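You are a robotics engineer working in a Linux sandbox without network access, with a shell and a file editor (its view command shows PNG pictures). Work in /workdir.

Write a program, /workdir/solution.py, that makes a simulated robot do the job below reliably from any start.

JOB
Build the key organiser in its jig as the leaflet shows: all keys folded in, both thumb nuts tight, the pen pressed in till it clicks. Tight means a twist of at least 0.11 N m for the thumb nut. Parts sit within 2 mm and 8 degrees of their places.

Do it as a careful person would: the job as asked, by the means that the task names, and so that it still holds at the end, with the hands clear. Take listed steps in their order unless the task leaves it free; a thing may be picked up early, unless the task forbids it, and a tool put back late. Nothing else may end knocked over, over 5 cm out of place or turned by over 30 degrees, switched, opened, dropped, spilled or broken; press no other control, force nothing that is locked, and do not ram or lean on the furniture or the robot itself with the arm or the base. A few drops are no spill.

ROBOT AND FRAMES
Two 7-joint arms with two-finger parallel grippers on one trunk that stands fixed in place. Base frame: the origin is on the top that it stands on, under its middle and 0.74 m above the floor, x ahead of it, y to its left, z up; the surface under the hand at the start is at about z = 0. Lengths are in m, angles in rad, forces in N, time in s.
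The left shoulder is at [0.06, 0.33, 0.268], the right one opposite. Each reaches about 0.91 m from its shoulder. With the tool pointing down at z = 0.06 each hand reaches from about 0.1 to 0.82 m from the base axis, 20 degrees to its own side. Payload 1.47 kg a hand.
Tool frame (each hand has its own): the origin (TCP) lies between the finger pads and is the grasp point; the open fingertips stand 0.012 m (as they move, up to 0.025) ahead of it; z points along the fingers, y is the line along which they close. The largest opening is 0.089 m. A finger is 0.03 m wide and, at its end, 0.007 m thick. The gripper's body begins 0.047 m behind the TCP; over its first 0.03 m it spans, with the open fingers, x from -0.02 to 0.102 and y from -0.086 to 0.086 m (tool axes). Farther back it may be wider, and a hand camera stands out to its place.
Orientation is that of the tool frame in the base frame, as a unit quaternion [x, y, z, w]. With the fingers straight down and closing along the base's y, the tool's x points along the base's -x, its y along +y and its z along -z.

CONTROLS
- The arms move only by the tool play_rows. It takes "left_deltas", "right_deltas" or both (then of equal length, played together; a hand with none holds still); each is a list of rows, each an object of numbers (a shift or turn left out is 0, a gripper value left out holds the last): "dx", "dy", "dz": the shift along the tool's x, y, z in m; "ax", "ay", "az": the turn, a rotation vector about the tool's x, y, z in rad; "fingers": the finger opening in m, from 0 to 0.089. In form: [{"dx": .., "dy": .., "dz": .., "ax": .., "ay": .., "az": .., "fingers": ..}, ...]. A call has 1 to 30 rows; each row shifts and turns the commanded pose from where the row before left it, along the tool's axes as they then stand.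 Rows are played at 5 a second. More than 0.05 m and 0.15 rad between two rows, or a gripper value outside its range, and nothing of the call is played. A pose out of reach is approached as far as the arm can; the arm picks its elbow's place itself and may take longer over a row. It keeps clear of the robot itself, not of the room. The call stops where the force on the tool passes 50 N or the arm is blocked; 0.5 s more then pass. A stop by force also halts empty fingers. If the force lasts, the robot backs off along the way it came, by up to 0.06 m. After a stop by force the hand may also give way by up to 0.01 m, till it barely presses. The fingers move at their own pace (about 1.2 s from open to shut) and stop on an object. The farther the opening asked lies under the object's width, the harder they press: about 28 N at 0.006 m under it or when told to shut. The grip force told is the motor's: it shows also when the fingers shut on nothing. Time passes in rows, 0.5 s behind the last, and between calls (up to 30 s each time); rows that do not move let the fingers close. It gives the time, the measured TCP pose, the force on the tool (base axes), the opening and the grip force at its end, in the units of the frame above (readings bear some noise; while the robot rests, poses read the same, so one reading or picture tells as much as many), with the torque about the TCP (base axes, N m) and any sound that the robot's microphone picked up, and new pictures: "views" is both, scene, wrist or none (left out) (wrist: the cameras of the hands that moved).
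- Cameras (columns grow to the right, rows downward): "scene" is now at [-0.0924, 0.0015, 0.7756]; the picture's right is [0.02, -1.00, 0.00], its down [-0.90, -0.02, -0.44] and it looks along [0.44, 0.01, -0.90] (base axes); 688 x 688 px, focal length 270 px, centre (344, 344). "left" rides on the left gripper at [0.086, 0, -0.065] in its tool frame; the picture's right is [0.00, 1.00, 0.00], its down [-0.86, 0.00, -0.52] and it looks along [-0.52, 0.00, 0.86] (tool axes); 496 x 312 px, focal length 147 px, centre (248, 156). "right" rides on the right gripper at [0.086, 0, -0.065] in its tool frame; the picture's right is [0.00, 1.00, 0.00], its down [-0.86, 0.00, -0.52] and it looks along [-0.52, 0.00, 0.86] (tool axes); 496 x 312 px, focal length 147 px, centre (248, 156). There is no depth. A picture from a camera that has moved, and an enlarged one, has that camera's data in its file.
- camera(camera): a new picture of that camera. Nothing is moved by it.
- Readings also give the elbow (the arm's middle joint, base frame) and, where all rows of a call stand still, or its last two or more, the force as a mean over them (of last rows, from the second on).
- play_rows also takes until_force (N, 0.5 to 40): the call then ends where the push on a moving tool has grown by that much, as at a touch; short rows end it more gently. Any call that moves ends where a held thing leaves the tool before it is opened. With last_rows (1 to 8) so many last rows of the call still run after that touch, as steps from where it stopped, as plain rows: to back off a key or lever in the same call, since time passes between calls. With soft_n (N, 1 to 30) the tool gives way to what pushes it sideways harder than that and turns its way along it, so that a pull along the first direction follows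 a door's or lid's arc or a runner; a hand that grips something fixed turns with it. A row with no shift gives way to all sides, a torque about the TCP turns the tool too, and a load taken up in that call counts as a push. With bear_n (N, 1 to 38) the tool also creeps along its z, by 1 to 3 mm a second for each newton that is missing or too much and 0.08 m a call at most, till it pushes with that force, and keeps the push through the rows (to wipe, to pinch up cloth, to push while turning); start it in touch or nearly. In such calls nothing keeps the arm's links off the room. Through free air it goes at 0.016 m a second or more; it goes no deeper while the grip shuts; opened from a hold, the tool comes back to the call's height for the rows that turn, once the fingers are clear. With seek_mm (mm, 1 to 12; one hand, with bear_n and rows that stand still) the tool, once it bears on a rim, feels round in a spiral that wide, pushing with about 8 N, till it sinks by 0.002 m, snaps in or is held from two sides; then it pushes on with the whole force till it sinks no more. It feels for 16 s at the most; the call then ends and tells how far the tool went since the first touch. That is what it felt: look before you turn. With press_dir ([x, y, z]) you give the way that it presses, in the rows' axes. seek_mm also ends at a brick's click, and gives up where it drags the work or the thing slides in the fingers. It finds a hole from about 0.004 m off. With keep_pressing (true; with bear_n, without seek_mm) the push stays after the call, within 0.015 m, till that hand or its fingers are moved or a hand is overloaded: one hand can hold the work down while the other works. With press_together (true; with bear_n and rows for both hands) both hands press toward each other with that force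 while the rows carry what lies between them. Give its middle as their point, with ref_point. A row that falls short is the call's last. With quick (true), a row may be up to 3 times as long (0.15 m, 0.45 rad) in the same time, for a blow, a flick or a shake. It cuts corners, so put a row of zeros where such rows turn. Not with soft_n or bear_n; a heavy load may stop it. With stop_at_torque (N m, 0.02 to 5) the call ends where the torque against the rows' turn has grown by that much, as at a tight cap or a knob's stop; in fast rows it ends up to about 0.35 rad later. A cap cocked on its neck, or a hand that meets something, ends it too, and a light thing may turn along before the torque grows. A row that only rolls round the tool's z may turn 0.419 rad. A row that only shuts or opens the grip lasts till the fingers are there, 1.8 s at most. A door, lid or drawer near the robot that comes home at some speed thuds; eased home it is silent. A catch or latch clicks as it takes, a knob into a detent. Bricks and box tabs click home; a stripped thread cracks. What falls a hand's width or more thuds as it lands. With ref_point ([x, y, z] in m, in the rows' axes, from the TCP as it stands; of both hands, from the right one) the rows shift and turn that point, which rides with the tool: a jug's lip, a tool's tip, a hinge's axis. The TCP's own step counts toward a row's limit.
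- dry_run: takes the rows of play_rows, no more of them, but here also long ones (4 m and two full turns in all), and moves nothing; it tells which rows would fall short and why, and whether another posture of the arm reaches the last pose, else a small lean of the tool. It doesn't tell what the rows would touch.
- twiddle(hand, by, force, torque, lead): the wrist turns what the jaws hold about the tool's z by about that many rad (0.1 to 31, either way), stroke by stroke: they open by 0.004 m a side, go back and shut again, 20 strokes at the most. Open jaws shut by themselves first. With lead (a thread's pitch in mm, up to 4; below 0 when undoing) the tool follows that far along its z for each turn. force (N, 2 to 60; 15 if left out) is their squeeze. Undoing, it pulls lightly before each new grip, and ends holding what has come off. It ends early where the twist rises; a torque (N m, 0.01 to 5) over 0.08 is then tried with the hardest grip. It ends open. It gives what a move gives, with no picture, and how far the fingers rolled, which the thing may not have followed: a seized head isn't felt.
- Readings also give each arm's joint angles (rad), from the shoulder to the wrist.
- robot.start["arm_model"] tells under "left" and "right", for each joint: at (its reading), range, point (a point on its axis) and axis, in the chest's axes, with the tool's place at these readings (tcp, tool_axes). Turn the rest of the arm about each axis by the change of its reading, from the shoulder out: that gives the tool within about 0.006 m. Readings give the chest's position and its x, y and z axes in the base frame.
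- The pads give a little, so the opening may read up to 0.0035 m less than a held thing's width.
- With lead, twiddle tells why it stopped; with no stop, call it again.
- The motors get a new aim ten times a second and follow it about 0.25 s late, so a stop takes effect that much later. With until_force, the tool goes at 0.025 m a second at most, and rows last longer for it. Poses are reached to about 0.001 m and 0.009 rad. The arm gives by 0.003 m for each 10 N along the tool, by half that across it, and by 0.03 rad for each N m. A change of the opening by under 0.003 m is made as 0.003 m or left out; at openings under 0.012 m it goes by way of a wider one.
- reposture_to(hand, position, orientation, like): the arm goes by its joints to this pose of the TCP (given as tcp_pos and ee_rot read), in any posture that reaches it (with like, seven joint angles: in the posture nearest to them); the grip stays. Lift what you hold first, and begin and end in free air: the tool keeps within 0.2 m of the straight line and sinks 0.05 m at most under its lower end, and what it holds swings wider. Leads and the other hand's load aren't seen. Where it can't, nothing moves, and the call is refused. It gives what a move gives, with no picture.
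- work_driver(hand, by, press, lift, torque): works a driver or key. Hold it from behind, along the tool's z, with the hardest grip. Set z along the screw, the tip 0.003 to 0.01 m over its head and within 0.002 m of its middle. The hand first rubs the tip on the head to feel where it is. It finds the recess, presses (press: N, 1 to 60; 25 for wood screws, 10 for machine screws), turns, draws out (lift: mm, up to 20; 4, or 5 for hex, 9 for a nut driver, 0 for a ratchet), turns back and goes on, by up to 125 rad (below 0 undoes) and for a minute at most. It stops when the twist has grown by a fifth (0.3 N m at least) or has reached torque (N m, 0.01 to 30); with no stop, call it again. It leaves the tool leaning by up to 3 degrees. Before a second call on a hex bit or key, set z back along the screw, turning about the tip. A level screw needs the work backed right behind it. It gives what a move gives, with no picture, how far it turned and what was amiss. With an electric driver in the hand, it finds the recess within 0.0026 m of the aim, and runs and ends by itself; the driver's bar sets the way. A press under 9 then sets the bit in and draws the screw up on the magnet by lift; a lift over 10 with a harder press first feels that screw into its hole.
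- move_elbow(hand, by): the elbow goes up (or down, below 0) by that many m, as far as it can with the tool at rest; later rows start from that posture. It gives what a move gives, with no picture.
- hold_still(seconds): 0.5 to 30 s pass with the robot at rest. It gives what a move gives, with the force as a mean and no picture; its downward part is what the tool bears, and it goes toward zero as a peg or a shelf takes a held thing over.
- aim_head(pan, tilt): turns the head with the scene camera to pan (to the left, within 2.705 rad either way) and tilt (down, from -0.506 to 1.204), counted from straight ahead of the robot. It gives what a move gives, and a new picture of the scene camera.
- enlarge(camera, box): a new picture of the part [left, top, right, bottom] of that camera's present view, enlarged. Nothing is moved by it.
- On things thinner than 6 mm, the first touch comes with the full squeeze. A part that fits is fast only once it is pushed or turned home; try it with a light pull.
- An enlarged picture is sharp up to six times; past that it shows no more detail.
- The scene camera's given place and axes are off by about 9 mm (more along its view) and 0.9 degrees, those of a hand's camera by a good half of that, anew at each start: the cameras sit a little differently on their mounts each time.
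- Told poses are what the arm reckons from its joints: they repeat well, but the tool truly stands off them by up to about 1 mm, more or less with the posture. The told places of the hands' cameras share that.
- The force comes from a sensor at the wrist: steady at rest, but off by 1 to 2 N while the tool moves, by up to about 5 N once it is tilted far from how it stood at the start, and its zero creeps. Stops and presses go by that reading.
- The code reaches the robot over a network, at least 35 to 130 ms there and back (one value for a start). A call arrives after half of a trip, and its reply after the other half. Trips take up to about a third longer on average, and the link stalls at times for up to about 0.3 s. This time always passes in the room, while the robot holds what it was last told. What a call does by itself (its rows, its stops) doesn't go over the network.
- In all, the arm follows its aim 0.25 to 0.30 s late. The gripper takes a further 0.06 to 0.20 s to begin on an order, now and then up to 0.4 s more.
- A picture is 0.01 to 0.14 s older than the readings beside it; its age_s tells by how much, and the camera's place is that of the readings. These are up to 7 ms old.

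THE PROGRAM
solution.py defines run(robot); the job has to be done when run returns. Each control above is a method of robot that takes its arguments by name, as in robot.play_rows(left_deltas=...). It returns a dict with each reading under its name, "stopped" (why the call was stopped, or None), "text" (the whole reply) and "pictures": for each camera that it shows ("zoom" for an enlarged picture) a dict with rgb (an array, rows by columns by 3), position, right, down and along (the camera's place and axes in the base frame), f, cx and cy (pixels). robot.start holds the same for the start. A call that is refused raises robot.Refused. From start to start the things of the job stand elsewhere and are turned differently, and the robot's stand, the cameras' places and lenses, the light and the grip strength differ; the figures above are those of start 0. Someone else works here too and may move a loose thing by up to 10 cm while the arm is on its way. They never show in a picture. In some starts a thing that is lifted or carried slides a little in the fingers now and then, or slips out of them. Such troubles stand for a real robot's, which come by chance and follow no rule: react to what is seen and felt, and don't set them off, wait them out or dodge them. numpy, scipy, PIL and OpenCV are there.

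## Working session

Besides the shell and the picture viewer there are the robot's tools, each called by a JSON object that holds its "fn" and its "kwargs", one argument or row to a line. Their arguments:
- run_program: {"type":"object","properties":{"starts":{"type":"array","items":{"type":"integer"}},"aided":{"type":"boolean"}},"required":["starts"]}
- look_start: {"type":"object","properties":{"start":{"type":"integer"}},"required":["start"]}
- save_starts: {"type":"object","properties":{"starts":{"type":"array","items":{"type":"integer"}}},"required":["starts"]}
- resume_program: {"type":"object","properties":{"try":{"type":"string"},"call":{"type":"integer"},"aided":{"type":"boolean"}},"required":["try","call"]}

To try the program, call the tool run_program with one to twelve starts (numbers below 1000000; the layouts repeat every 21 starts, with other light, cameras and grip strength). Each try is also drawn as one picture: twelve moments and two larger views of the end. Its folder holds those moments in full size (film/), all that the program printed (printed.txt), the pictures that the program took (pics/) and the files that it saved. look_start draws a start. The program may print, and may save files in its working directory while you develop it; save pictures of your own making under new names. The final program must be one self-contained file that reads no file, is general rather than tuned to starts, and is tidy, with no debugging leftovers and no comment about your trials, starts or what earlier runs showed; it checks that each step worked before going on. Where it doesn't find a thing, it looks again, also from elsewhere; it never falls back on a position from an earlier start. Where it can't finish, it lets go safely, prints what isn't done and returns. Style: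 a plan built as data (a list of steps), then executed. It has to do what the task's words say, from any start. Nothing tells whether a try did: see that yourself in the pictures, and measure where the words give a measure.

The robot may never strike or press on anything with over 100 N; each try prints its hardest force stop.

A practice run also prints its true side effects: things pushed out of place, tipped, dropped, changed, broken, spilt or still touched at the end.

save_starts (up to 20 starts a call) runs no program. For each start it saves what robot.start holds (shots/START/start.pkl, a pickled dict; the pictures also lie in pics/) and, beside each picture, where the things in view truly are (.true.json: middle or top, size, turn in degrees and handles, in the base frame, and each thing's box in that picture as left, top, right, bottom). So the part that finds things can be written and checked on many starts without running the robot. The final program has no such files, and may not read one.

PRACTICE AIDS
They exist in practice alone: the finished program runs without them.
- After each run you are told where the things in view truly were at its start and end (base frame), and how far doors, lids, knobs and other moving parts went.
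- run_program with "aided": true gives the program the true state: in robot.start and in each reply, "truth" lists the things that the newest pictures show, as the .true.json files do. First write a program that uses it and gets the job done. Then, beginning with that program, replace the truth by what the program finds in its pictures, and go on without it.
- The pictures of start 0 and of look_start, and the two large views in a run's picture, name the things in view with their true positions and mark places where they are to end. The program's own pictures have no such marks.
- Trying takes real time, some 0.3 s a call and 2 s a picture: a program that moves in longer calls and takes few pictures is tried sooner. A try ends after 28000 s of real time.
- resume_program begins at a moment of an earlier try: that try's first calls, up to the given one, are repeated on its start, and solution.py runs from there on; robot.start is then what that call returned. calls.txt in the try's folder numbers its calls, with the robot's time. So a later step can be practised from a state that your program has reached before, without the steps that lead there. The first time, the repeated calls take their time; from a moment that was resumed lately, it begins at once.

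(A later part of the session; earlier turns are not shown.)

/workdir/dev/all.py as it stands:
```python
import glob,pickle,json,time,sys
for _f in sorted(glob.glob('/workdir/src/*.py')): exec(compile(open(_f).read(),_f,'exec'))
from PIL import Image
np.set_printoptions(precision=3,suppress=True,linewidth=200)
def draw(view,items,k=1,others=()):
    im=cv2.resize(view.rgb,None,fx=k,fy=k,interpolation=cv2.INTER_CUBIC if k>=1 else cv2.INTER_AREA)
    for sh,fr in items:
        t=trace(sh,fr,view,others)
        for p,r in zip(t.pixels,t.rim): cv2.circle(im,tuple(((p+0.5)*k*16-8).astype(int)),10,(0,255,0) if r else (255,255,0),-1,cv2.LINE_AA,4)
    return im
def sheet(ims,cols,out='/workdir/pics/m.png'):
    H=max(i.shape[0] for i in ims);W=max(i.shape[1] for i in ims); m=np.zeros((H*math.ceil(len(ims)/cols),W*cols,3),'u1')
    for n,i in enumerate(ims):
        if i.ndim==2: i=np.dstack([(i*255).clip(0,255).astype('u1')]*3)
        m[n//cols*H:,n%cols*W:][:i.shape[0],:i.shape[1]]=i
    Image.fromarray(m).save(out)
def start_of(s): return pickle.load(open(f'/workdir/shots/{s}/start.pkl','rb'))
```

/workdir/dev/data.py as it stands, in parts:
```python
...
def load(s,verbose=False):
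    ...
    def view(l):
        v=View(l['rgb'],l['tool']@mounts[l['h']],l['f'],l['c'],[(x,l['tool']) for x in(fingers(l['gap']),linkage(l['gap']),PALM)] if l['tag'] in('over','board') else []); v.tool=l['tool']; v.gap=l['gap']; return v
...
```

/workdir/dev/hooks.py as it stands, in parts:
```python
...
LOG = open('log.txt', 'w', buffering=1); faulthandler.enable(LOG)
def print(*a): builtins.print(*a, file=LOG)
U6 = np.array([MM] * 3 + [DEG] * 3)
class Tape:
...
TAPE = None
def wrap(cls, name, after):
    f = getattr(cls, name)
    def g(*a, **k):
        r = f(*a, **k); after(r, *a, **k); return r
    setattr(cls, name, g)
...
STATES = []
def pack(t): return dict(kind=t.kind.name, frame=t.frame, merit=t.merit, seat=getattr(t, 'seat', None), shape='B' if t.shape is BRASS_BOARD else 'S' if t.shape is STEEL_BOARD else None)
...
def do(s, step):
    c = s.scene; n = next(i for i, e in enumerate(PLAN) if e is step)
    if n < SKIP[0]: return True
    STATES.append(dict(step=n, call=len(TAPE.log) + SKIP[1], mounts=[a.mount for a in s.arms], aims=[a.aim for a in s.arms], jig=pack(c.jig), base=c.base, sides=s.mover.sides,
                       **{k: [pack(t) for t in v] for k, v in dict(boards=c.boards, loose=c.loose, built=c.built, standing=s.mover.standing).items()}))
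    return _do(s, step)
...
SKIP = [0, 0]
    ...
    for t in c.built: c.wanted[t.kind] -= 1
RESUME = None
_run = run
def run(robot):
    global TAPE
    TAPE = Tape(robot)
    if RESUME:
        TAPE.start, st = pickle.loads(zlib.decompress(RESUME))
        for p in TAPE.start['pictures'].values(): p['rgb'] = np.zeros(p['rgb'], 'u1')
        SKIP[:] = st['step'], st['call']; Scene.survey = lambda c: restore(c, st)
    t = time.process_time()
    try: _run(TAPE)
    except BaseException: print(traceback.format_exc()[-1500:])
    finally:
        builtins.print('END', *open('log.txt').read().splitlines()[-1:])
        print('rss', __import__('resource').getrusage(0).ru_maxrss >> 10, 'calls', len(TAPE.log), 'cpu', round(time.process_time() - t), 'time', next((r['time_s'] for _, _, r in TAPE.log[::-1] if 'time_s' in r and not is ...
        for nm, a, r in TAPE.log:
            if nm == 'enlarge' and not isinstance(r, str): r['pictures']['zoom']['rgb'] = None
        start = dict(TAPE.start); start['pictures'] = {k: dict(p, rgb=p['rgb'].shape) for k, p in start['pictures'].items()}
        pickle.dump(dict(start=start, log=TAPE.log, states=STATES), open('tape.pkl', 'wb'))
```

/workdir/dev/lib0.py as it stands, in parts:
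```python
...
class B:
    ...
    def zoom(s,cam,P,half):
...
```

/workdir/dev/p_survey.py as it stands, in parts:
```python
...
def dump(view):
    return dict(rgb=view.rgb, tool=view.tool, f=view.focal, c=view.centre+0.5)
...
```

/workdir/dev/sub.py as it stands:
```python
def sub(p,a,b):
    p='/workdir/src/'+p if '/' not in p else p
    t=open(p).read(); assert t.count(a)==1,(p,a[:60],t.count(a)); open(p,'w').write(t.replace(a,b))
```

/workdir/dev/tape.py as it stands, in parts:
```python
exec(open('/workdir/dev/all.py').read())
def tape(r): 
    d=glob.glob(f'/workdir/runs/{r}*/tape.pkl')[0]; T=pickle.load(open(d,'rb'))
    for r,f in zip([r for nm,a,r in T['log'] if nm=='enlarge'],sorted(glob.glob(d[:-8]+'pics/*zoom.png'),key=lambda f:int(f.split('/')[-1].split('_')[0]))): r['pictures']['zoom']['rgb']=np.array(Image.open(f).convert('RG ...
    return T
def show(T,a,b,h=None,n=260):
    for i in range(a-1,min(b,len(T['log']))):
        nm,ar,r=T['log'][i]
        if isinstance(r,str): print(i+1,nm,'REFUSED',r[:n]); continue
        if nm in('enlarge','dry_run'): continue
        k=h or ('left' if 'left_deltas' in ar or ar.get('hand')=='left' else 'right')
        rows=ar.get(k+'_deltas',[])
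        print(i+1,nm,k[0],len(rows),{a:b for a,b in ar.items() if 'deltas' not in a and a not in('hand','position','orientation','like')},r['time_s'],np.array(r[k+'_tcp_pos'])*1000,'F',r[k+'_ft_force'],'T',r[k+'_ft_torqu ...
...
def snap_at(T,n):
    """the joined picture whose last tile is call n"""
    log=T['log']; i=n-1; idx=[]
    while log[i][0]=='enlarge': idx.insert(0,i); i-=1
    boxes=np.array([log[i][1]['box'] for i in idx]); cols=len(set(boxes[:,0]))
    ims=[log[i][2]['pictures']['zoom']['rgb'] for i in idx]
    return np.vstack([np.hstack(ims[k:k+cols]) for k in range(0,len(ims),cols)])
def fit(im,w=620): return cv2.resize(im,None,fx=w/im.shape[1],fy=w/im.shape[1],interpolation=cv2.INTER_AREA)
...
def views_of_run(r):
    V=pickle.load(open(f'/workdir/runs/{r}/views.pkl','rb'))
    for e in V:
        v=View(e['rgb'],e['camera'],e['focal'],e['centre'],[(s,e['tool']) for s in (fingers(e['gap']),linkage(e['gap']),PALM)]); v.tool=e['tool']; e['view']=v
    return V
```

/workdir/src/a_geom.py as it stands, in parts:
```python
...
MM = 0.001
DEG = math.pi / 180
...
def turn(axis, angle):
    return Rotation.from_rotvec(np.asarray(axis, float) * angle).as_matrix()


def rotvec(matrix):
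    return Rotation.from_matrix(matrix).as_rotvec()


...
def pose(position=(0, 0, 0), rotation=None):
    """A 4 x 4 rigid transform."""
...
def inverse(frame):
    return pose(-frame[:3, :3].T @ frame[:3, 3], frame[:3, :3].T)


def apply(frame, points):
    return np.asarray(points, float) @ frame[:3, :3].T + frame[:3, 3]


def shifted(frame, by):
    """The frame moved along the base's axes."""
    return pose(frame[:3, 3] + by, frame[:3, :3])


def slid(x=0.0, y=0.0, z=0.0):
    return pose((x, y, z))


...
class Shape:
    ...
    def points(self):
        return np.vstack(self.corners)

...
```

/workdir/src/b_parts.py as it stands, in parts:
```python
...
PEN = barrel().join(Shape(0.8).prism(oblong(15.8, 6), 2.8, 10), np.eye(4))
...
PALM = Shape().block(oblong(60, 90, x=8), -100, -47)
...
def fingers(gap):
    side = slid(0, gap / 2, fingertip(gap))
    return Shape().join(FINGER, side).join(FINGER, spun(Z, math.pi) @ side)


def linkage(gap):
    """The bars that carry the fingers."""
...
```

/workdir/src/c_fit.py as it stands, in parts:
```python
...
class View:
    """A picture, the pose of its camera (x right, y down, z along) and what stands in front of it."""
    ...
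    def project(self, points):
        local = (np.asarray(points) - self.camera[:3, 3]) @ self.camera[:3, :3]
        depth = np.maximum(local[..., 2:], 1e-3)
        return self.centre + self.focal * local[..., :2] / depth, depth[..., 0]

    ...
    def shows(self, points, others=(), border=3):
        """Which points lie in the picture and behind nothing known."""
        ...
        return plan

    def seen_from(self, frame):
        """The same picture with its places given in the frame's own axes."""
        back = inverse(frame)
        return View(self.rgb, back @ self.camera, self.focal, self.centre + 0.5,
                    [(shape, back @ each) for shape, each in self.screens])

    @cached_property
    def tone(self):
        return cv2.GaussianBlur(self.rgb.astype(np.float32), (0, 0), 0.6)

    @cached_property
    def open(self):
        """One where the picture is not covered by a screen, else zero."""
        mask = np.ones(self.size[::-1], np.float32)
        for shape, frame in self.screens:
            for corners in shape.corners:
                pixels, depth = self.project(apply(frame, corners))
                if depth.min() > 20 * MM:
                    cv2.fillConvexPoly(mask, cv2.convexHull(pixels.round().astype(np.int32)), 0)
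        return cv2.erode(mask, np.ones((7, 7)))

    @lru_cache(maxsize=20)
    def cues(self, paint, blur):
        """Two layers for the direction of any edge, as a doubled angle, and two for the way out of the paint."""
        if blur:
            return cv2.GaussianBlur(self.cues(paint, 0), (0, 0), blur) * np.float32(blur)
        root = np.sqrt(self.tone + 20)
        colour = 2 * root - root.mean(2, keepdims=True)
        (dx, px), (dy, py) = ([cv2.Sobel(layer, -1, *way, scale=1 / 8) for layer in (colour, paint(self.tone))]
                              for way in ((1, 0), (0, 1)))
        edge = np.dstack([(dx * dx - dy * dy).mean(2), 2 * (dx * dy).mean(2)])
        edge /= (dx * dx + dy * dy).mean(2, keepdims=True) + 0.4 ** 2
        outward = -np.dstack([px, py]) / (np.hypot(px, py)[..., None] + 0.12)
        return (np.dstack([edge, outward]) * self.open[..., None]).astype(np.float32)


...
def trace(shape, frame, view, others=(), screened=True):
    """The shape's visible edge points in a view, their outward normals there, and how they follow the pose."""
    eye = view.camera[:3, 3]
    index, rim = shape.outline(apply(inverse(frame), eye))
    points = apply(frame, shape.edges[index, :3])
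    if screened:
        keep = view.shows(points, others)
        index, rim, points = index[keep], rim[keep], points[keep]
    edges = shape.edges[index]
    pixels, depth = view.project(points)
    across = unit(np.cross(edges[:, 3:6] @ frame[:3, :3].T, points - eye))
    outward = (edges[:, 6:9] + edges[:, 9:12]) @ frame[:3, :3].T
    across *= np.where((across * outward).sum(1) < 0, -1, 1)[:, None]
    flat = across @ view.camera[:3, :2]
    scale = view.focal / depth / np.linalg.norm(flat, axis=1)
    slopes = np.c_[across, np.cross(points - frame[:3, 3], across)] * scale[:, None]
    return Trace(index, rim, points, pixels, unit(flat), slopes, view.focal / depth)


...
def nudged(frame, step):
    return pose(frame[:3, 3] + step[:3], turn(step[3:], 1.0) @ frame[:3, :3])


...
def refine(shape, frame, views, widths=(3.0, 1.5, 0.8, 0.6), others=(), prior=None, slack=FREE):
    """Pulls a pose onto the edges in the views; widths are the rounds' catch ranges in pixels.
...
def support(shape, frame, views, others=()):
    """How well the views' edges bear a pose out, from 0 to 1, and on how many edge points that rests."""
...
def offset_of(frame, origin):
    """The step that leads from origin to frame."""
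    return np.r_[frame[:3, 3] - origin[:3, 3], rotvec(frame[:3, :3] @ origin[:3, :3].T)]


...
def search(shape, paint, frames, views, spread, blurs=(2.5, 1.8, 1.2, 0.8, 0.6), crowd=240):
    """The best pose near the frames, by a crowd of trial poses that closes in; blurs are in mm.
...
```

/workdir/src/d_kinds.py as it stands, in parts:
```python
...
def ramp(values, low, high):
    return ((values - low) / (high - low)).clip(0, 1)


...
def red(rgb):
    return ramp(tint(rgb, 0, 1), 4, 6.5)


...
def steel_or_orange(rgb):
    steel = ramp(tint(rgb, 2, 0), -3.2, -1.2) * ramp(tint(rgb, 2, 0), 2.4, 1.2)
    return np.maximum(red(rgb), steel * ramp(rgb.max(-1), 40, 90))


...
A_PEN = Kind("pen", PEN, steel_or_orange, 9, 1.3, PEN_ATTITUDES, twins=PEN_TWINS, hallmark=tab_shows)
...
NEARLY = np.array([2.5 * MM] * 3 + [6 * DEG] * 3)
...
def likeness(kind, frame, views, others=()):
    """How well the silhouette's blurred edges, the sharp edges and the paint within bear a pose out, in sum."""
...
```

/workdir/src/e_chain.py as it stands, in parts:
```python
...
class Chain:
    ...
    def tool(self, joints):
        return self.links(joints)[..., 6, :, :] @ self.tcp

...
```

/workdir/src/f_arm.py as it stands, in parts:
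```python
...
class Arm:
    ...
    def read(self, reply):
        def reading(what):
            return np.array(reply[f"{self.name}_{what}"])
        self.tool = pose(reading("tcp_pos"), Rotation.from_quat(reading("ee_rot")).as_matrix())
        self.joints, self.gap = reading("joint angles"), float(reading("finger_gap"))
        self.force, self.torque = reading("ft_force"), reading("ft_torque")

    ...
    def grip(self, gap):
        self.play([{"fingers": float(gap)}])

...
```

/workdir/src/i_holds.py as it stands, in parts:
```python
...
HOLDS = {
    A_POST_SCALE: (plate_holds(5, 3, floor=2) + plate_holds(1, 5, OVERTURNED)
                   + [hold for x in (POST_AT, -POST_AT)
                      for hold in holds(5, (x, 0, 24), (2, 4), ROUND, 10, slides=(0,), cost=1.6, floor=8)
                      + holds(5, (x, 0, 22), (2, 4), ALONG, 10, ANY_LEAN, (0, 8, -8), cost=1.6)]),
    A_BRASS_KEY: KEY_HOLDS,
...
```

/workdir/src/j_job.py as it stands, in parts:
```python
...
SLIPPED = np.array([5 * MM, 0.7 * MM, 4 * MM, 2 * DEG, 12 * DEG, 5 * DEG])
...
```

```bash
cd /workdir; cut -c1-330 runs/020_start18/log.txt | grep -v -E "^(right_|chest|head|right joints)"
```

```text
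done: lay the post scale in the jig's pocket
done: put a brass key on its post, folded in
done: put a brass key on its post, folded in
done: put the liner on the posts
done: put a steel key on its post, folded in
done: put a steel key on its post, folded in
done: put a spacer ring on its post
done: put a spacer ring on its post
done: put the pen scale on the posts, slot up
done: screw a thumb nut on tight
done: screw a thumb nut on tight
 #2 over right pass cost 3.7 w62 lean0 floor [ 0.89 -0.36  0.04  2.84  0.02  0.67  1.02]
 #7 confirm right pen 2.41 [237, -95, 3] t90 84 err [-0.    1.12 -0.1 ] t90 y83.0
 #10 closed gap 62.4 bite 1.4 grip-plan [-0.36 -0.01  0.42]
 #22 closed gap 5.9 bite 5.0 grip-plan [-0.37  0.11 -0.33]
 #25 handed over
 #30 held [-8.02 -0.55  0.11  0.33 -0.87  0.04] 0.62 gap 5.9
 #30 jig True [ 0.68 -0.12  0.38 -0.2  -0.13 -0.11] z0.7 sup 0.72 posts [-0.6 -0.4] 0.54 [0. 0.]
the left hand did not get to its goal: None
 #36 held [-3.1   0.03  0.   -0.23 -3.96  0.05] 0.65 gap 5.9
 #36 jig True [-0.22  0.43 -0.32 -0.16  0.01  0.08] z0.4 sup 0.64 posts [ 0.57 -0.24] 0.11 [0. 0.]
 #38 lowered to 9.8 of 4.5 F [0.3 1.1 0.7] off [-0.21 -0.62] t=695.8
10  angles: [0.541, -0.653, -0.065, 2.691, 0.866, 0.892, 1.56]
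left joints allow a turn about the tool's z of: [1.396, -4.538]
20 .541, -0.653, -0.065, 2.691, 0.866, 0.892, 1.56]
left joints allow a turn about the tool's z of: [1.396, -4.538]
30 .541, -0.653, -0.065, 2.691, 0.866, 0.892, 1.56]
left joints allow a turn about the tool's z of: [1.396, -4.538]
 #45 jig True [-0.24 -0.05 -0.11  0.04 -0.04 -0.03] z0.3 sup 0.70 posts [ 0.44 -1.67] 1.48 [0. 0.]
 #45 seated False 0.53 1.95 [0.06 0.32 1.39 1.42 0.91 2.31]
 #49 jig True [ 0.24  0.1   0.12  0.24 -0.02  0.13] z0.4 sup 0.73 posts [ 0.35 -0.79] -0.73 [0. 0.]
 #49 seated False 0.54 2.12 [ 0.79 -0.07 -1.43 -0.04  0.89  1.09]
the pen does not lie as it should
 #56 stock ['pen 1.66 [522, 130, 26] t146']
the place is out of reach
 #63 stock ['pen 1.66 [522, 130, 26] t146']
the place is out of reach
 #70 stock ['pen 1.66 [522, 130, 26] t146']
the place is out of reach
 #77 stock ['pen 1.66 [522, 130, 26] t146']
the place is out of reach
NOT DONE: press the pen in till it clicks
rss 347 calls 79 cpu 35 time 761.6
```

```bash
cd /workdir; export OMP_NUM_THREADS=1; cat > /tmp/a.py <<'E'
exec(open('/workdir/dev/tape.py').read())
T=pickle.load(open('/workdir/runs/020_start18/tape.pkl','rb'))
fs=sorted(glob.glob('/workdir/runs/020_start18/pics/*zoom.png'),key=lambda f:int(f.split('/')[-1].split('_')[0])); E=[r for nm,a,r in T['log'] if nm=='enlarge']; print(len(fs),len(E),fs[:2])
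for r,f in zip(E,fs[-len(E):]): r['pictures']['zoom']['rgb']=np.array(Image.open(f).convert('RGB'))
show(T,11,42,n=60)
idx=[i+1 for i,(nm,a,r) in enumerate(T['log'][:46]) if nm=='enlarge' and T['log'][i+1][0]!='enlarge']; print(idx)
sheet([fit(snap_at(T,i),400)[:760] for i in idx[2:]],5)
E
python3 /tmp/a.py
```

```text
30 29 ['/workdir/runs/020_start18/pics/339_zoom.png', '/workdir/runs/020_start18/pics/343_zoom.png']
11 play_rows r 3 {} 668.8 [236.3 -95.3  31.4] F [-0.2, 0.7, 0.3] T [-0.1, -0.03, -0.02] g 62.4 
12 play_rows r 2 {} 669.9 [237.  -94.3  91.2] F [0.1, 0.6, 0.0] T [-0.08, 0.01, 0.0] g 62.4 
13 reposture_to r 0 {} 672.7 [319.4 -10.1 215.1] F [-0.2, 0.4, 0.1] T [-0.09, -0.04, -0.06] g 62.4 
14 reposture_to l 0 {} 674.8 [319.8  82.2 282.8] F [-0.1, 0.9, -0.2] T [-0.08, -0.01, 0.02] g 28.1 
15 play_rows l 1 {} 676.0 [320.1  82.3 282.3] F [-0.1, 0.9, -0.1] T [-0.07, -0.03, 0.02] g 18.9 
16 play_rows l 1 {} 676.8 [318.8  54.  289. ] F [0.1, 1.2, -0.3] T [-0.12, -0.01, 0.0] g 18.9 
18 play_rows l 2 {} 677.9 [319.1  43.7 243.5] F [0.1, 0.9, 0.2] T [-0.04, 0.0, -0.01] g 18.9 
20 play_rows l 1 {} 679.1 [319.7  29.4 230.8] F [0.5, 1.0, -0.2] T [-0.09, 0.04, -0.04] g 18.9 
21 play_rows l 5 {'until_force': 3} 680.7 [318.9  20.  221.1] F [0.2, 1.2, -0.3] T [-0.11, 0.02, -0.01] g 18.9 
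22 play_rows l 1 {} 682.1 [318.8  20.  220.9] F [0.1, 0.6, 0.1] T [-0.01, 0.01, 0.0] g 5.9 
23 play_rows r 1 {} 683.4 [319.4 -10.  215. ] F [0.0, 0.5, -0.1] T [-0.07, -0.02, -0.04] g 74.5 
24 play_rows r 3 {} 684.6 [319.9 -66.8 271.8] F [-0.2, 0.6, 0.3] T [-0.11, -0.06, -0.06] g 74.5 
25 play_rows l 2 {} 685.6 [319.1  48.7 248.6] F [0.3, 0.9, -0.2] T [-0.07, 0.03, -0.04] g 5.9 
26 reposture_to l 0 {} 688.1 [421.1 138.9  96.2] F [0.9, 0.4, 0.3] T [-0.05, 0.07, 0.0] g 5.9 
31 play_rows l 3 {} 691.0 [389.2 122.8  76.1] F [2.0, 4.7, 7.6] T [-0.15, 0.13, -0.02] g 5.9 
32 play_rows l 1 {} 691.9 [386.2 122.2  96.2] F [0.2, 0.4, 0.3] T [-0.05, 0.03, -0.01] g 5.9 
33 reposture_to l 0 {} 693.0 [420.2 108.5  96.7] F [0.0, 0.7, 0.3] T [-0.09, -0.01, 0.0] g 5.9 
37 play_rows l 3 {} 694.9 [387.2 122.5  74.5] F [-0.5, -0.3, 3.4] T [-0.17, 0.09, 0.0] g 5.9 
38 play_rows l 4 {'until_force': 3} 695.8 [387.1 122.5  74.1] F [0.3, 1.1, 0.7] T [-0.08, 0.06, -0.01] g 5.9 stopped in row 2 (left hand): the force on the tool changed 
39 play_rows l 2 {'bear_n': 10, 'press_dir': [-0.08701200382826413, -0.00265018286261752, 0.996203738057926]} 696.8 [388.  122.5  73.3] F [-1.7, 2.8, 10.8] T [-0.32, 0.24, -0.04] g 5.9 
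40 play_rows l 2 {'bear_n': 20, 'press_dir': [-0.09588154114205595, 0.003538714193786631, 0.9953864614159059]} 697.8 [388.8 122.2  72.7] F [-5.3, 3.9, 19.7] T [-0.17, 0.32, -0.03] g 5.9 
41 play_rows l 2 {'bear_n': 30, 'press_dir': [-0.09478191073062057, 0.0018735400499210256, 0.9954962979569206]} 698.8 [389.2 121.9  72.6] F [-8.8, 6.9, 31.0] T [-0.08, 0.38, -0.02] g 5.9 
42 play_rows l 1 {} 701.0 [388.9 122.1  72.8] F [0.3, 0.6, 0.3] T [-0.05, 0.04, 0.0] g 15.9 
[4, 6, 17, 19, 30, 36, 45]
```

View /workdir/pics/m.png

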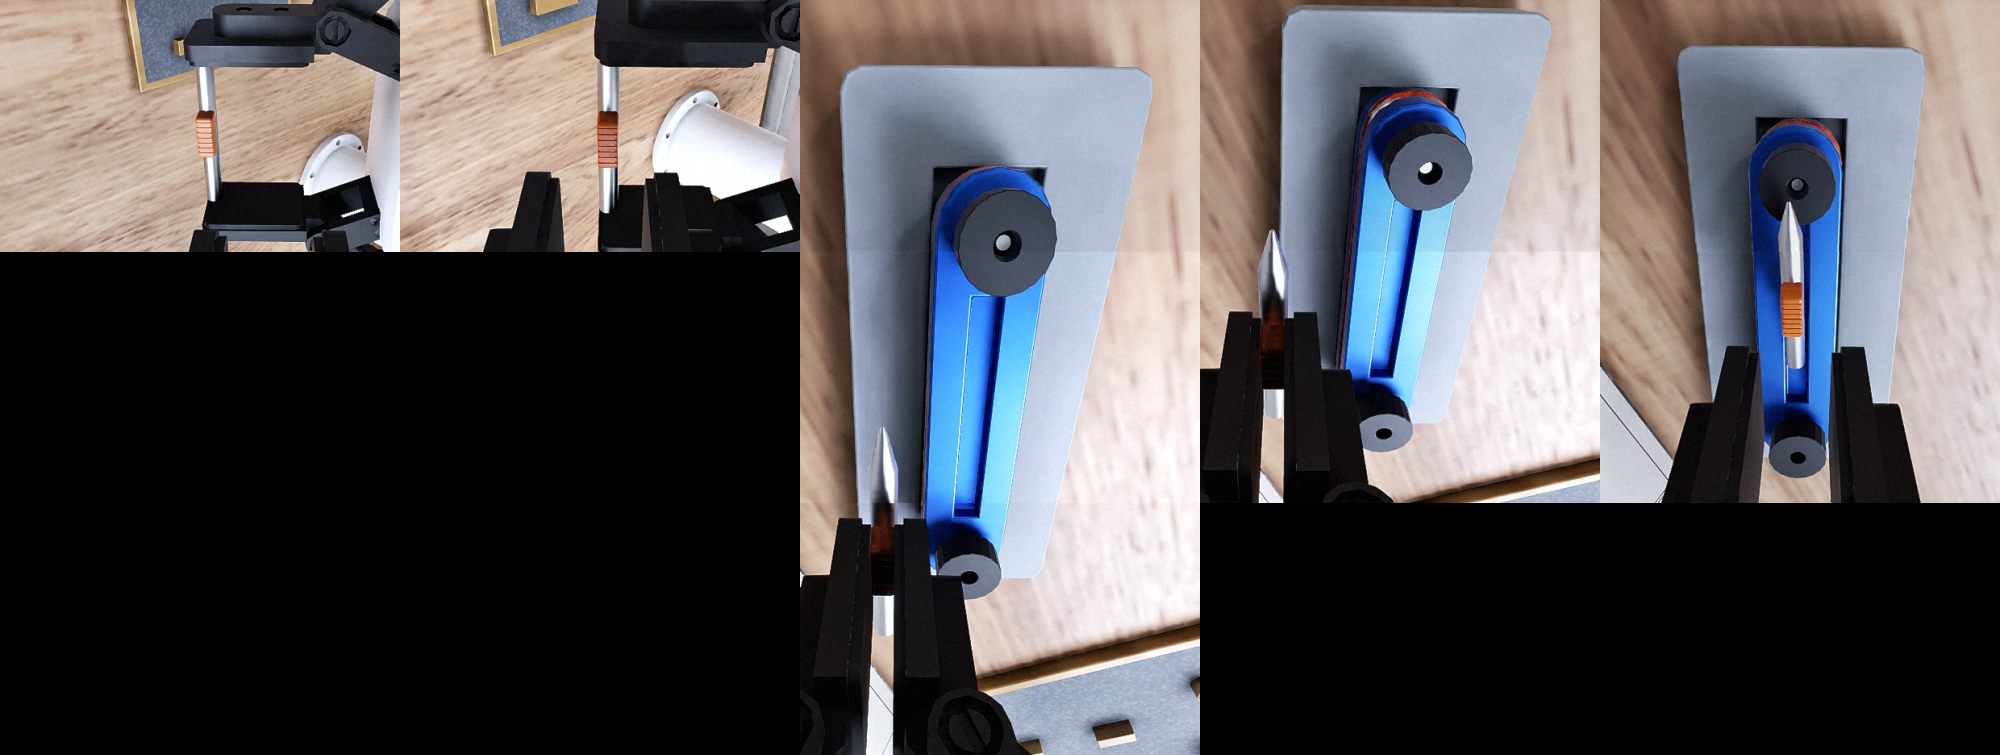

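```bash
cd /workdir; export OMP_NUM_THREADS=1; cat > /tmp/e.py <<'E'
exec(open('/workdir/dev/sub.py').read())
sub('/workdir/dev/hooks.py',"RESUME = None\n","""VIEWS = []; BUILDER = []
wrap(Builder, '__init__', lambda r, s, *a: BUILDER.append(s))
def _rec(v, arm, *a):
    h, c = arm.held, BUILDER[0].scene; f = __import__('sys')._getframe(2)
    VIEWS.append(dict(call=len(TAPE.log), arm=arm.name, gap=arm.gap, why=f.f_code.co_name, held=h and h.kind.name, grip=h and h.grip.copy(), built=[(t.kind.name, t.seat) for t in c.built],
                      jig=c.jig and c.jig.frame.copy(), base=c.base, focal=v.focal, centre=v.centre + .5, tool=v.tool, thing=pack(f.f_locals['thing']) if f.f_locals.get('thing') else None, loose=[pack(t) for t in c.loose]))
wrap(Arm, 'snap', _rec)
RESUME = None
""")
sub('/workdir/dev/hooks.py',"states=STATES)","states=STATES, views=VIEWS, mounts={a.name: a.mount for a in BUILDER[0].arms})")
sub('/workdir/dev/hooks.py',"if n < SKIP[0]: return True\n","if n < SKIP[0]: return True\n    print('STEP', n)\n")
sub('/workdir/dev/hooks.py',"def print(*a): builtins","def print(*a):\n    if a[:1] != ('done:',): builtins")
t=open('/workdir/dev/tape.py').read()
a=t.index('def tape(r)'); b=t.index('def show(')
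t=t[:a]+'''def tape(r):
    d=glob.glob(f'/workdir/runs/{r}*/tape.pkl')[0]; T=pickle.load(open(d,'rb')); E=[r for nm,a,r in T['log'] if nm=='enlarge']
    for r,f in zip(E,sorted(glob.glob(d[:-8]+'pics/*zoom.png'),key=lambda f:int(f.split('/')[-1].split('_')[0]))[-len(E):]): r['pictures']['zoom']['file']=f
    return T
'''+t[b:]
t=t.replace("ims=[log[i][2]['pictures']['zoom']['rgb'] for i in idx]","ims=[np.array(Image.open(log[i][2]['pictures']['zoom']['file']).convert('RGB')) for i in idx]")
t+='''def mkview(T,e):
    v=View(snap_at(T,e['call']),e['tool']@T['mounts'][e['arm']],e['focal'],e['centre'],[(s,e['tool']) for s in (fingers(e['gap']),linkage(e['gap']),PALM)]); v.tool=e['tool']; return v
def crop(view,items,k=2,m=30,others=()):
    p=view.project(np.vstack([apply(f,s.points) for s,f in items[:1]]))[0]; a=((p.min(0)-m).clip(0)*k).astype(int); b=((p.max(0)+m)*k).astype(int)
    return draw(view,items,k,others)[a[1]:b[1],a[0]:b[0]]
'''
open('/workdir/dev/tape.py','w').write(t)
E
python3 /tmp/e.py; cat > /tmp/a.py <<'E'
exec(open('/workdir/dev/tape.py').read())
T=tape('020_start18'); mount=T['states'][0]['mounts'][0]
r=T['log'][25][2]; tool=pose(r['left_tcp_pos'],Rotation.from_quat(r['left_ee_rot']).as_matrix()); z=T['log'][26][2]['pictures']['zoom']
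own=View(snap_at(T,30),mount,z['f'],(z['cx'],z['cy']),[(s,np.eye(4)) for s in (fingers(.0059),linkage(.0059),PALM)])
pickle.dump((own.rgb,own.camera,own.focal,own.centre+.5),open('/tmp/own30.pkl','wb'))
ims=[]
for h in [h for h in HOLDS[A_PEN] if h.fits and h.cost==0]:
    g=inverse(h.tool); slack = np.array([5 * MM, 0.4 * MM, .5*MM, 1.5 * DEG, 5 * DEG, 5 * DEG])
    ims.append(crop(own,[(PEN,g)],2.5))
    for x in (0,-8):
        s=shifted(g,(x*MM,-.4*MM,0)); g2=refine(PEN,s,[own],(4, 2.5, 1.5, 0.8, 0.6),prior=s,slack=slack); print(g[0,0],x,offset_of(g2,g)/U6,np.round(support(PEN,g2,[own]),2)); ims.append(crop(own,[(PEN,g2)],2.5))
sheet(ims,6)
E
python3 /tmp/a.py
```

```text
Traceback (most recent call last):
  File "/tmp/a.py", line 3, in <module>
    r=T['log'][25][2]; tool=pose(r['left_tcp_pos'],Rotation.from_quat(r['left_ee_rot']).as_matrix()); z=T['log'][26][2]['pictures']['zoom']
                                                                                                        ~~~~~~~~~~~~~~~~~~~~~~~~~~~^^^^^^^^
KeyError: 'zoom'
```

View /workdir/pics/m.png

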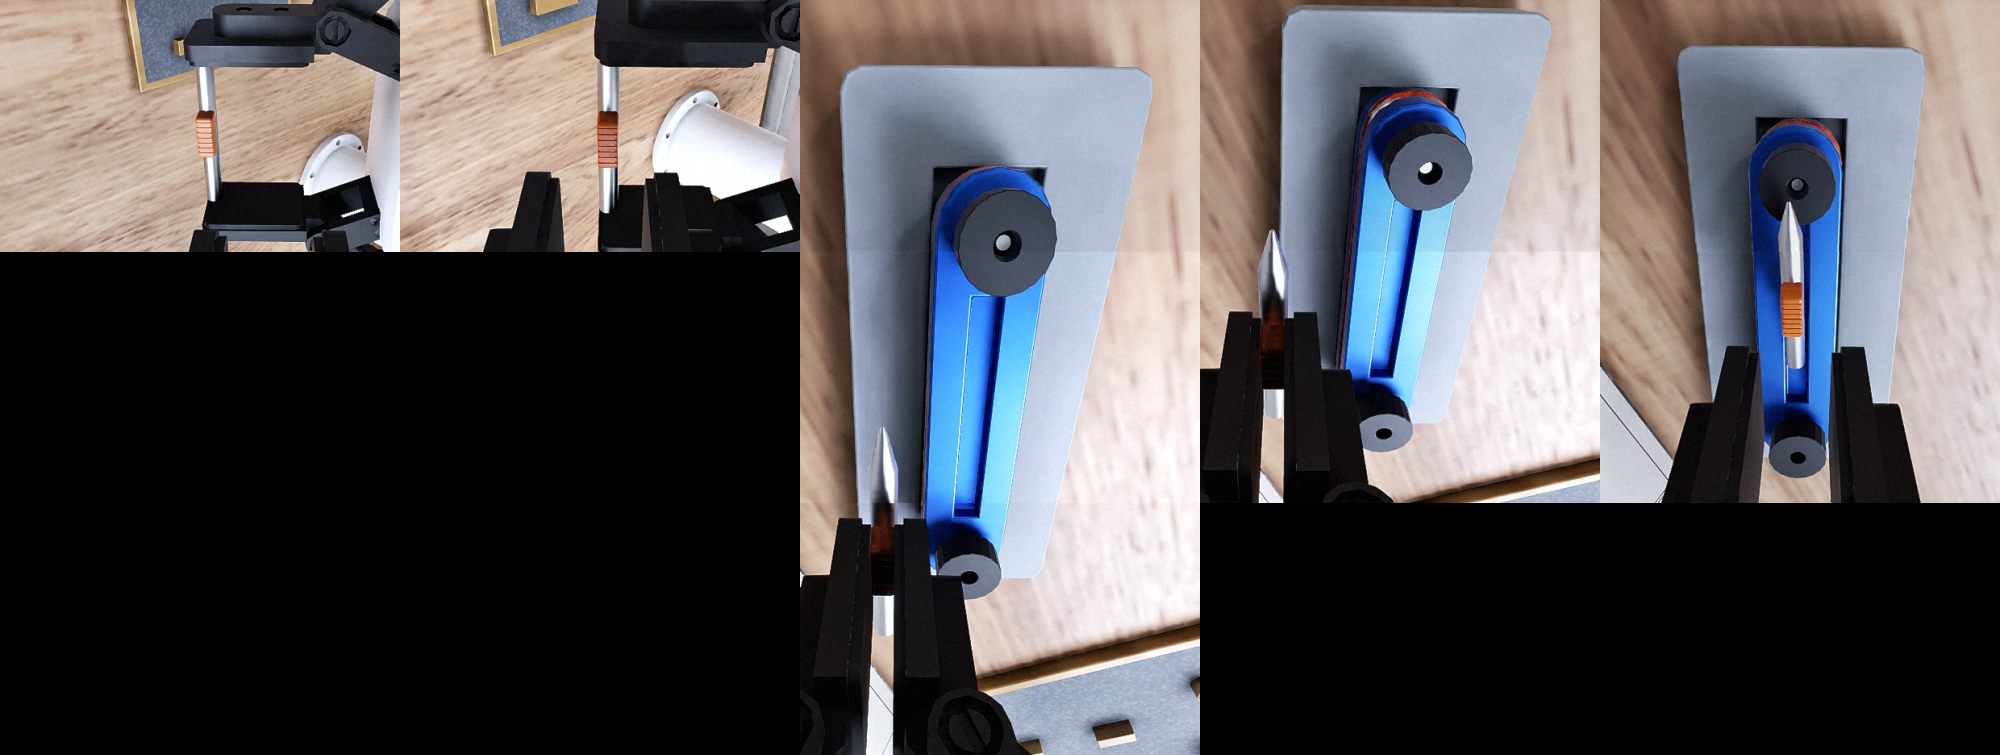

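```bash
cd /workdir; export OMP_NUM_THREADS=1; sed -i "s/T\['log'\]\[26\]/T['log'][27]/" /tmp/a.py; python3 /tmp/a.py || rm pics/m.png
```

```text
-1.0 0 [-4.07  -0.391  0.226 -0.145 -9.655  0.079] [  0.49 154.  ]
-1.0 -8 [-9.638 -0.397  0.236 -0.214 -8.711  0.071] [  0.56 154.  ]
1.0 0 [-2.493 -0.397  0.224 -0.087 -4.375  0.003] [  0.53 142.  ]
1.0 -8 [-8.645 -0.431  0.006  0.079 -0.989  0.028] [  0.63 134.  ]
```

View /workdir/pics/m.png

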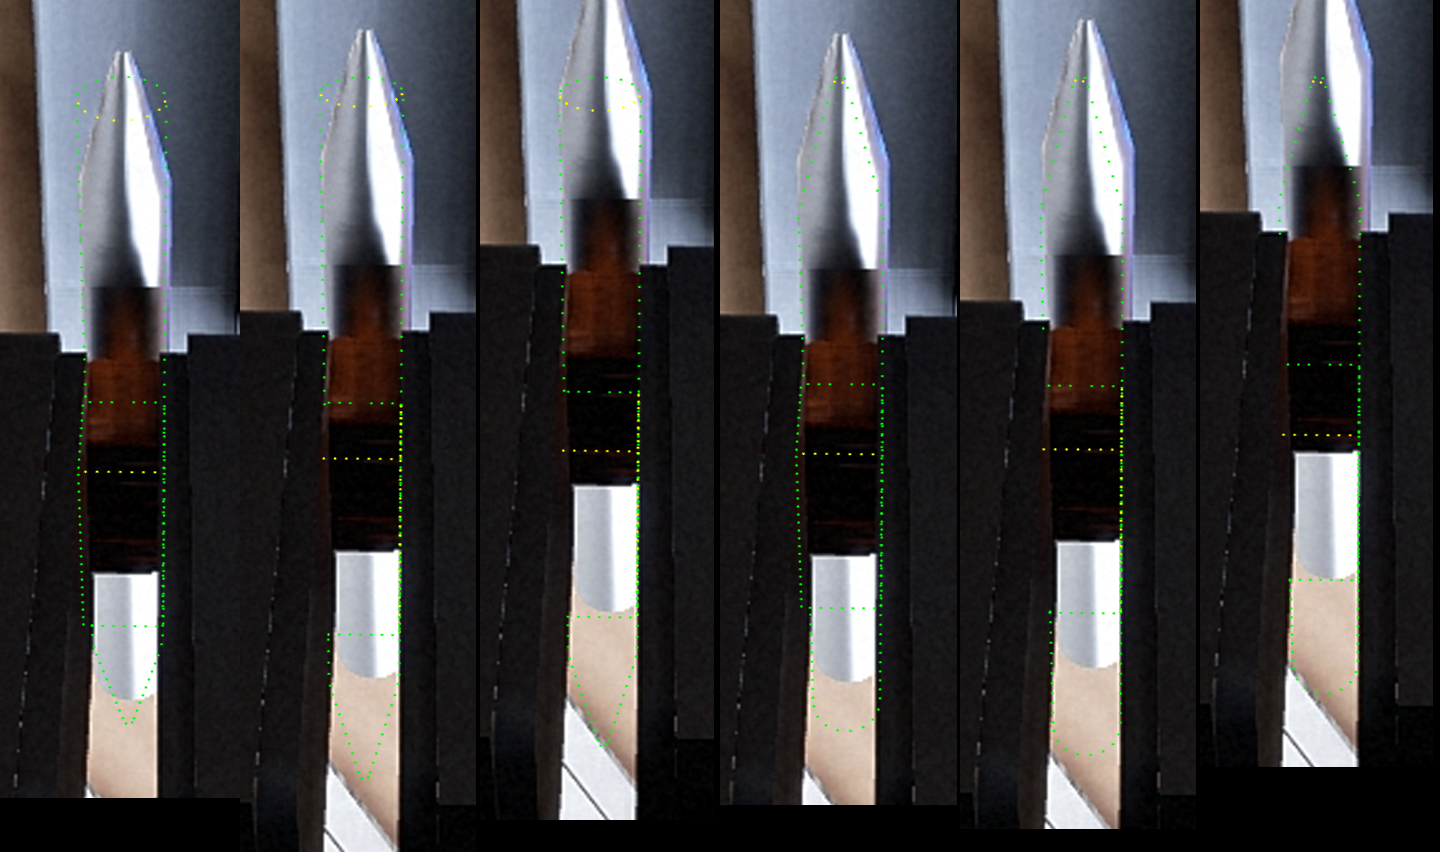

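```bash
cd /workdir; export OMP_NUM_THREADS=1; cat > /tmp/e.py <<'E'
exec(open('/workdir/dev/sub.py').read())
sub('d_kinds.py','np.maximum(red(rgb), steel * ramp(rgb.max(-1), 40, 90))','np.maximum(red(rgb), 0.55 * steel * ramp(rgb.max(-1), 40, 90))')
sub('c_fit.py','''    @cached_property
    def open(self):
        """One where the picture is not covered by a screen, else zero."""
''','''    @cached_property
    def open(self):
        """One where the picture is not covered by a screen, a half along the screens' outline, else zero."""
''')
sub('c_fit.py','''        return cv2.erode(mask, np.ones((7, 7)))
''','''        return (cv2.erode(mask, np.ones((9, 9))) + cv2.dilate(mask, np.ones((9, 9)))) / 2
''')
sub('c_fit.py','* self.open[..., None]).astype','* (self.open[..., None] > 0.9)).astype')
sub('c_fit.py','''        keep = view.shows(points, others)
''','''        keep = view.shows(points, others)
        keep[keep] = view.open[tuple(view.project(points[keep])[0].round().astype(int).T[::-1])] != 0.5
''')
E
python3 /tmp/e.py; cat > /tmp/a.py <<'E'
exec(open('/workdir/dev/tape.py').read())
T=tape('020_start18'); mount=T['states'][0]['mounts'][0]
own=View(*pickle.load(open('/tmp/own30.pkl','rb')),[(s,np.eye(4)) for s in (fingers(.0059),linkage(.0059),PALM)])
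e={e['call']:e for e in views_of_run('019_start18')}[340]; own2=e['view'].seen_from(e['tool'])
ims=[]
for own,g in ((own,[inverse(h.tool) for h in HOLDS[A_PEN] if h.fits and h.cost==0][1]),(own2,e['grip'])):
    R=[]
    for x in (0, 1.5, -1.5, 3, -3, 6, -6, 10, -10):
      for y, z,tilt in ((0,0, 0), (0.8,0, 0), (-0.8,0, 0),(0,3,0), (0,0, 10), (0,0, -10)):
        slack = np.array([5 * MM, 0.4 * MM, 1*MM, 1.5 * DEG, 5 * DEG, 5 * DEG])
        s=nudged(g,np.array([x,y,z,0,tilt,0])*U6); g2=refine(PEN,s,[own],(4, 2.5, 1.5, 0.8, 0.6),prior=s,slack=slack); R.append((support(PEN,g2,[own]),g2))
    R.sort(key=lambda r:-r[0][0])
    for s,g2 in R[:5]: print(offset_of(g2,g)/U6,np.round(s,2))
    ims+=[crop(own,[(PEN,R[0][1])],2)]
    s=search(PEN,steel_or_orange,[g],[own],SLIPPED); print('search',offset_of(s,g)/U6,support(PEN,s,[own])); ims+=[crop(own,[(PEN,s)],2)]
# hand-over
views=[]
def toolof(r,h): return pose(r[h+'_tcp_pos'],Rotation.from_quat(r[h+'_ee_rot']).as_matrix())
for n in (17,19):
    r=T['log'][n-2][2]; tool=toolof(r,'left'); z=T['log'][n-1][2]['pictures']['zoom']
    views.append(View(snap_at(T,n),tool@mount,z['f'],(z['cx'],z['cy']),[(s,tool) for s in (fingers(.019),linkage(.019),PALM)]))
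giver=toolof(r,'right'); others=[(s,giver) for s in (fingers(.0624),linkage(.0624),PALM)]
f0=pose((.237,-.095,.003),turn(Z,84*DEG)@turn(X,90*DEG))@slid(z=-3.5*MM); prior=giver@inverse(toolof(T['log'][9][2],'right'))@f0
used=toolof(T['log'][21][2],'left')@[inverse(h.tool) for h in HOLDS[A_PEN] if h.fits and h.cost==0][1]
fr=search(PEN,steel_or_orange,[prior],views,NEARLY*.6); fr2=refine(PEN,fr,views,(2,1.2,.8,.6),others,prior,NEARLY*.4)
for f in (used,fr,fr2): print('in pen frame',(inverse(prior)@f)[:3,3]/MM,rotvec((inverse(prior)@f)[:3,:3])/DEG,likeness(A_PEN,f,views,others))
for f in (prior,fr2): ims+=[crop(v,[(PEN,f)],2,others=others) for v in views]
sheet(ims,8)
E
python3 /tmp/a.py || rm pics/m.png
```

```text
[ 7.073  0.088 -1.349 -0.56  10.575  1.184] [ 0.57 63.  ]
[ 6.941  0.068 -1.205 -0.591 10.698  1.273] [ 0.56 63.  ]
[ 5.951  0.312 -1.467  0.26   3.573  0.05 ] [ 0.54 64.  ]
[ 8.705  0.233 -0.19  -0.19  14.202  0.378] [ 0.53 72.  ]
[ 5.832  0.31  -1.35   0.277  3.523  0.07 ] [ 0.53 64.  ]
search [14.414 -0.257 11.682  0.327 36.534 -0.56 ] (np.float64(0.2691174912880136), 151)
[ 2.661  0.9   -0.298 -0.233  0.897  0.35 ] [ 0.64 81.  ]
[ 2.741  0.918 -0.42  -0.066  0.957  0.328] [ 0.64 83.  ]
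[-0.55   0.608  3.978 -0.248 -2.053  0.122] [ 0.6 83. ]
[ 2.974  0.823  0.799 -0.165  3.566  0.558] [ 0.59 82.  ]
[ 0.613  0.915 -0.188 -0.026  3.594  0.356] [ 0.59 81.  ]
search [14.623  0.37  14.509  3.246  4.043  0.614] (np.float64(0.23965418061543745), 171)
in pen frame [-0.685  0.45   4.891] [-179.819   -0.141   -3.818] 1.407682238342569
in pen frame [1.769 0.976 2.252] [3.983 7.278 0.987] 1.6659490127977612
in pen frame [1.695 0.879 2.76 ] [ 2.454 -1.74   0.235] 1.7038856346192848
```

View /workdir/pics/m.png

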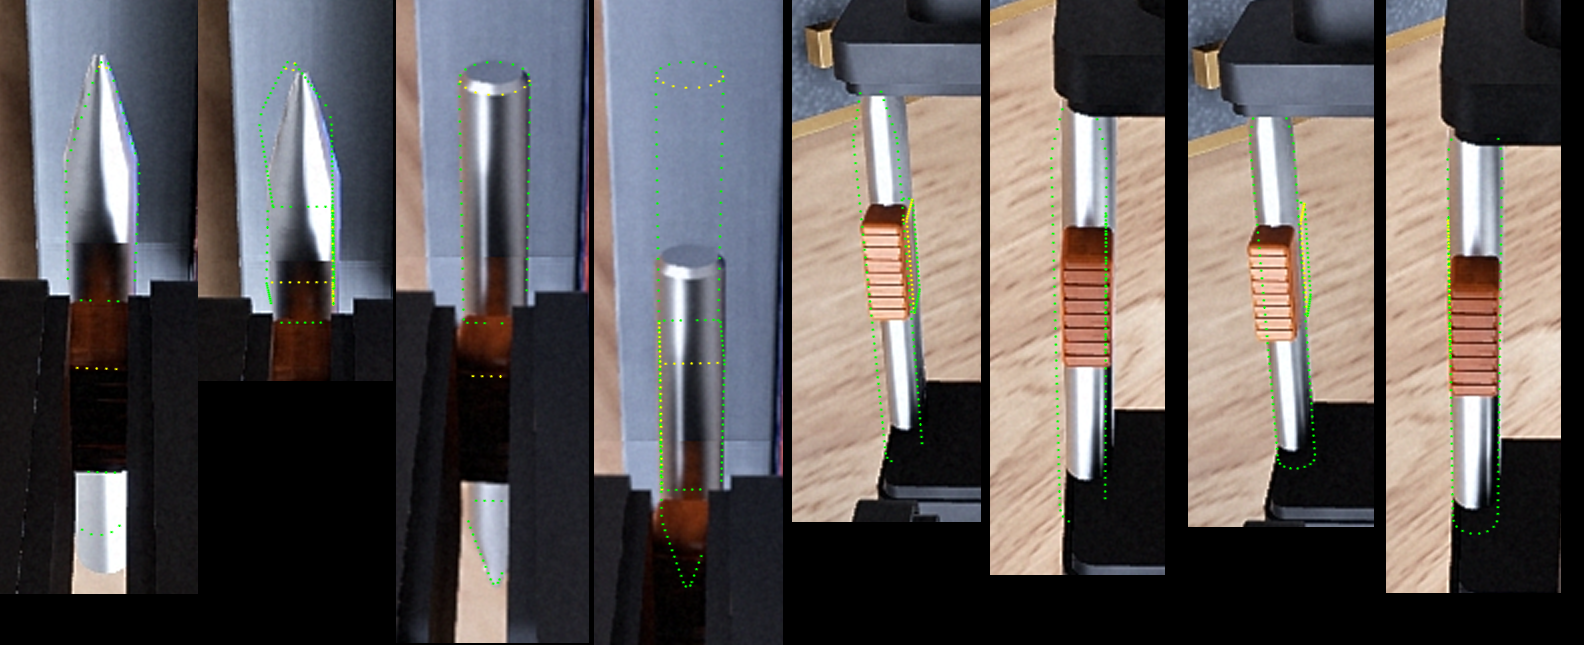

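```bash
cd /workdir; export OMP_NUM_THREADS=1; python3 - <<'E'
t=open('/tmp/a.py').read()
a=t.index('for own,g in'); b=t.index('# hand-over')
t=t[:a]+t[b:].replace('turn(X,90*DEG)','turn(X,-90*DEG)').replace('for f in (prior,fr2)','for f in (prior,used,fr2)').replace(',2,others',',3,others').replace('sheet(ims,8)','sheet(ims,6)')
t+='''
for k in range(8):
    s=nudged(prior,np.random.default_rng(k).normal(size=6)*[1.5,1.5,1.5,1,1,1]*U6); f=refine(PEN,s,views,(4,2.5,1.5,.8,.6),others,prior,NEARLY*.6)
    print((inverse(prior)@f)[:3,3]/MM,rotvec((inverse(prior)@f)[:3,:3])/DEG,support(PEN,f,views,others))
'''
open('/tmp/a.py','w').write(t)
E
python3 /tmp/a.py || rm pics/m.png
```

```text
in pen frame [-0.685 -0.45   2.109] [ 0.14   2.433 -0.09 ] 1.407682238342569
in pen frame [-3.782 -0.811  2.709] [-0.533 -7.681 -0.719] 1.5132800244379665
in pen frame [-3.582 -0.769  2.866] [ 0.111 -0.454 -0.348] 1.5474037869677957
[ 2.577 -0.814  1.491] [ 0.324  0.303 -0.347] (np.float64(0.4842453898339606), 319)
[ 2.988 -0.831  2.421] [-0.031 -0.501 -0.311] (np.float64(0.5572833512947896), 320)
[ 2.951 -0.839  2.353] [-0.03  -0.485 -0.333] (np.float64(0.5581940515902792), 319)
[ 2.498 -0.825  0.254] [-0.062 -4.147 -0.086] (np.float64(0.530446219853251), 320)
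[-1.841 -0.788  3.026] [-0.091  1.259 -0.144] (np.float64(0.5699543424864639), 312)
[ 1.209 -0.531 -1.043] [ 1.36   1.654 -1.425] (np.float64(0.5518002042027924), 323)
[-0.291  5.261 -2.714] [-2.023  3.077  0.098] (np.float64(0.31650518324388915), 364)
[ 2.897 -0.841  2.264] [ 0.074 -0.442 -0.353] (np.float64(0.5510219406433053), 319)
```

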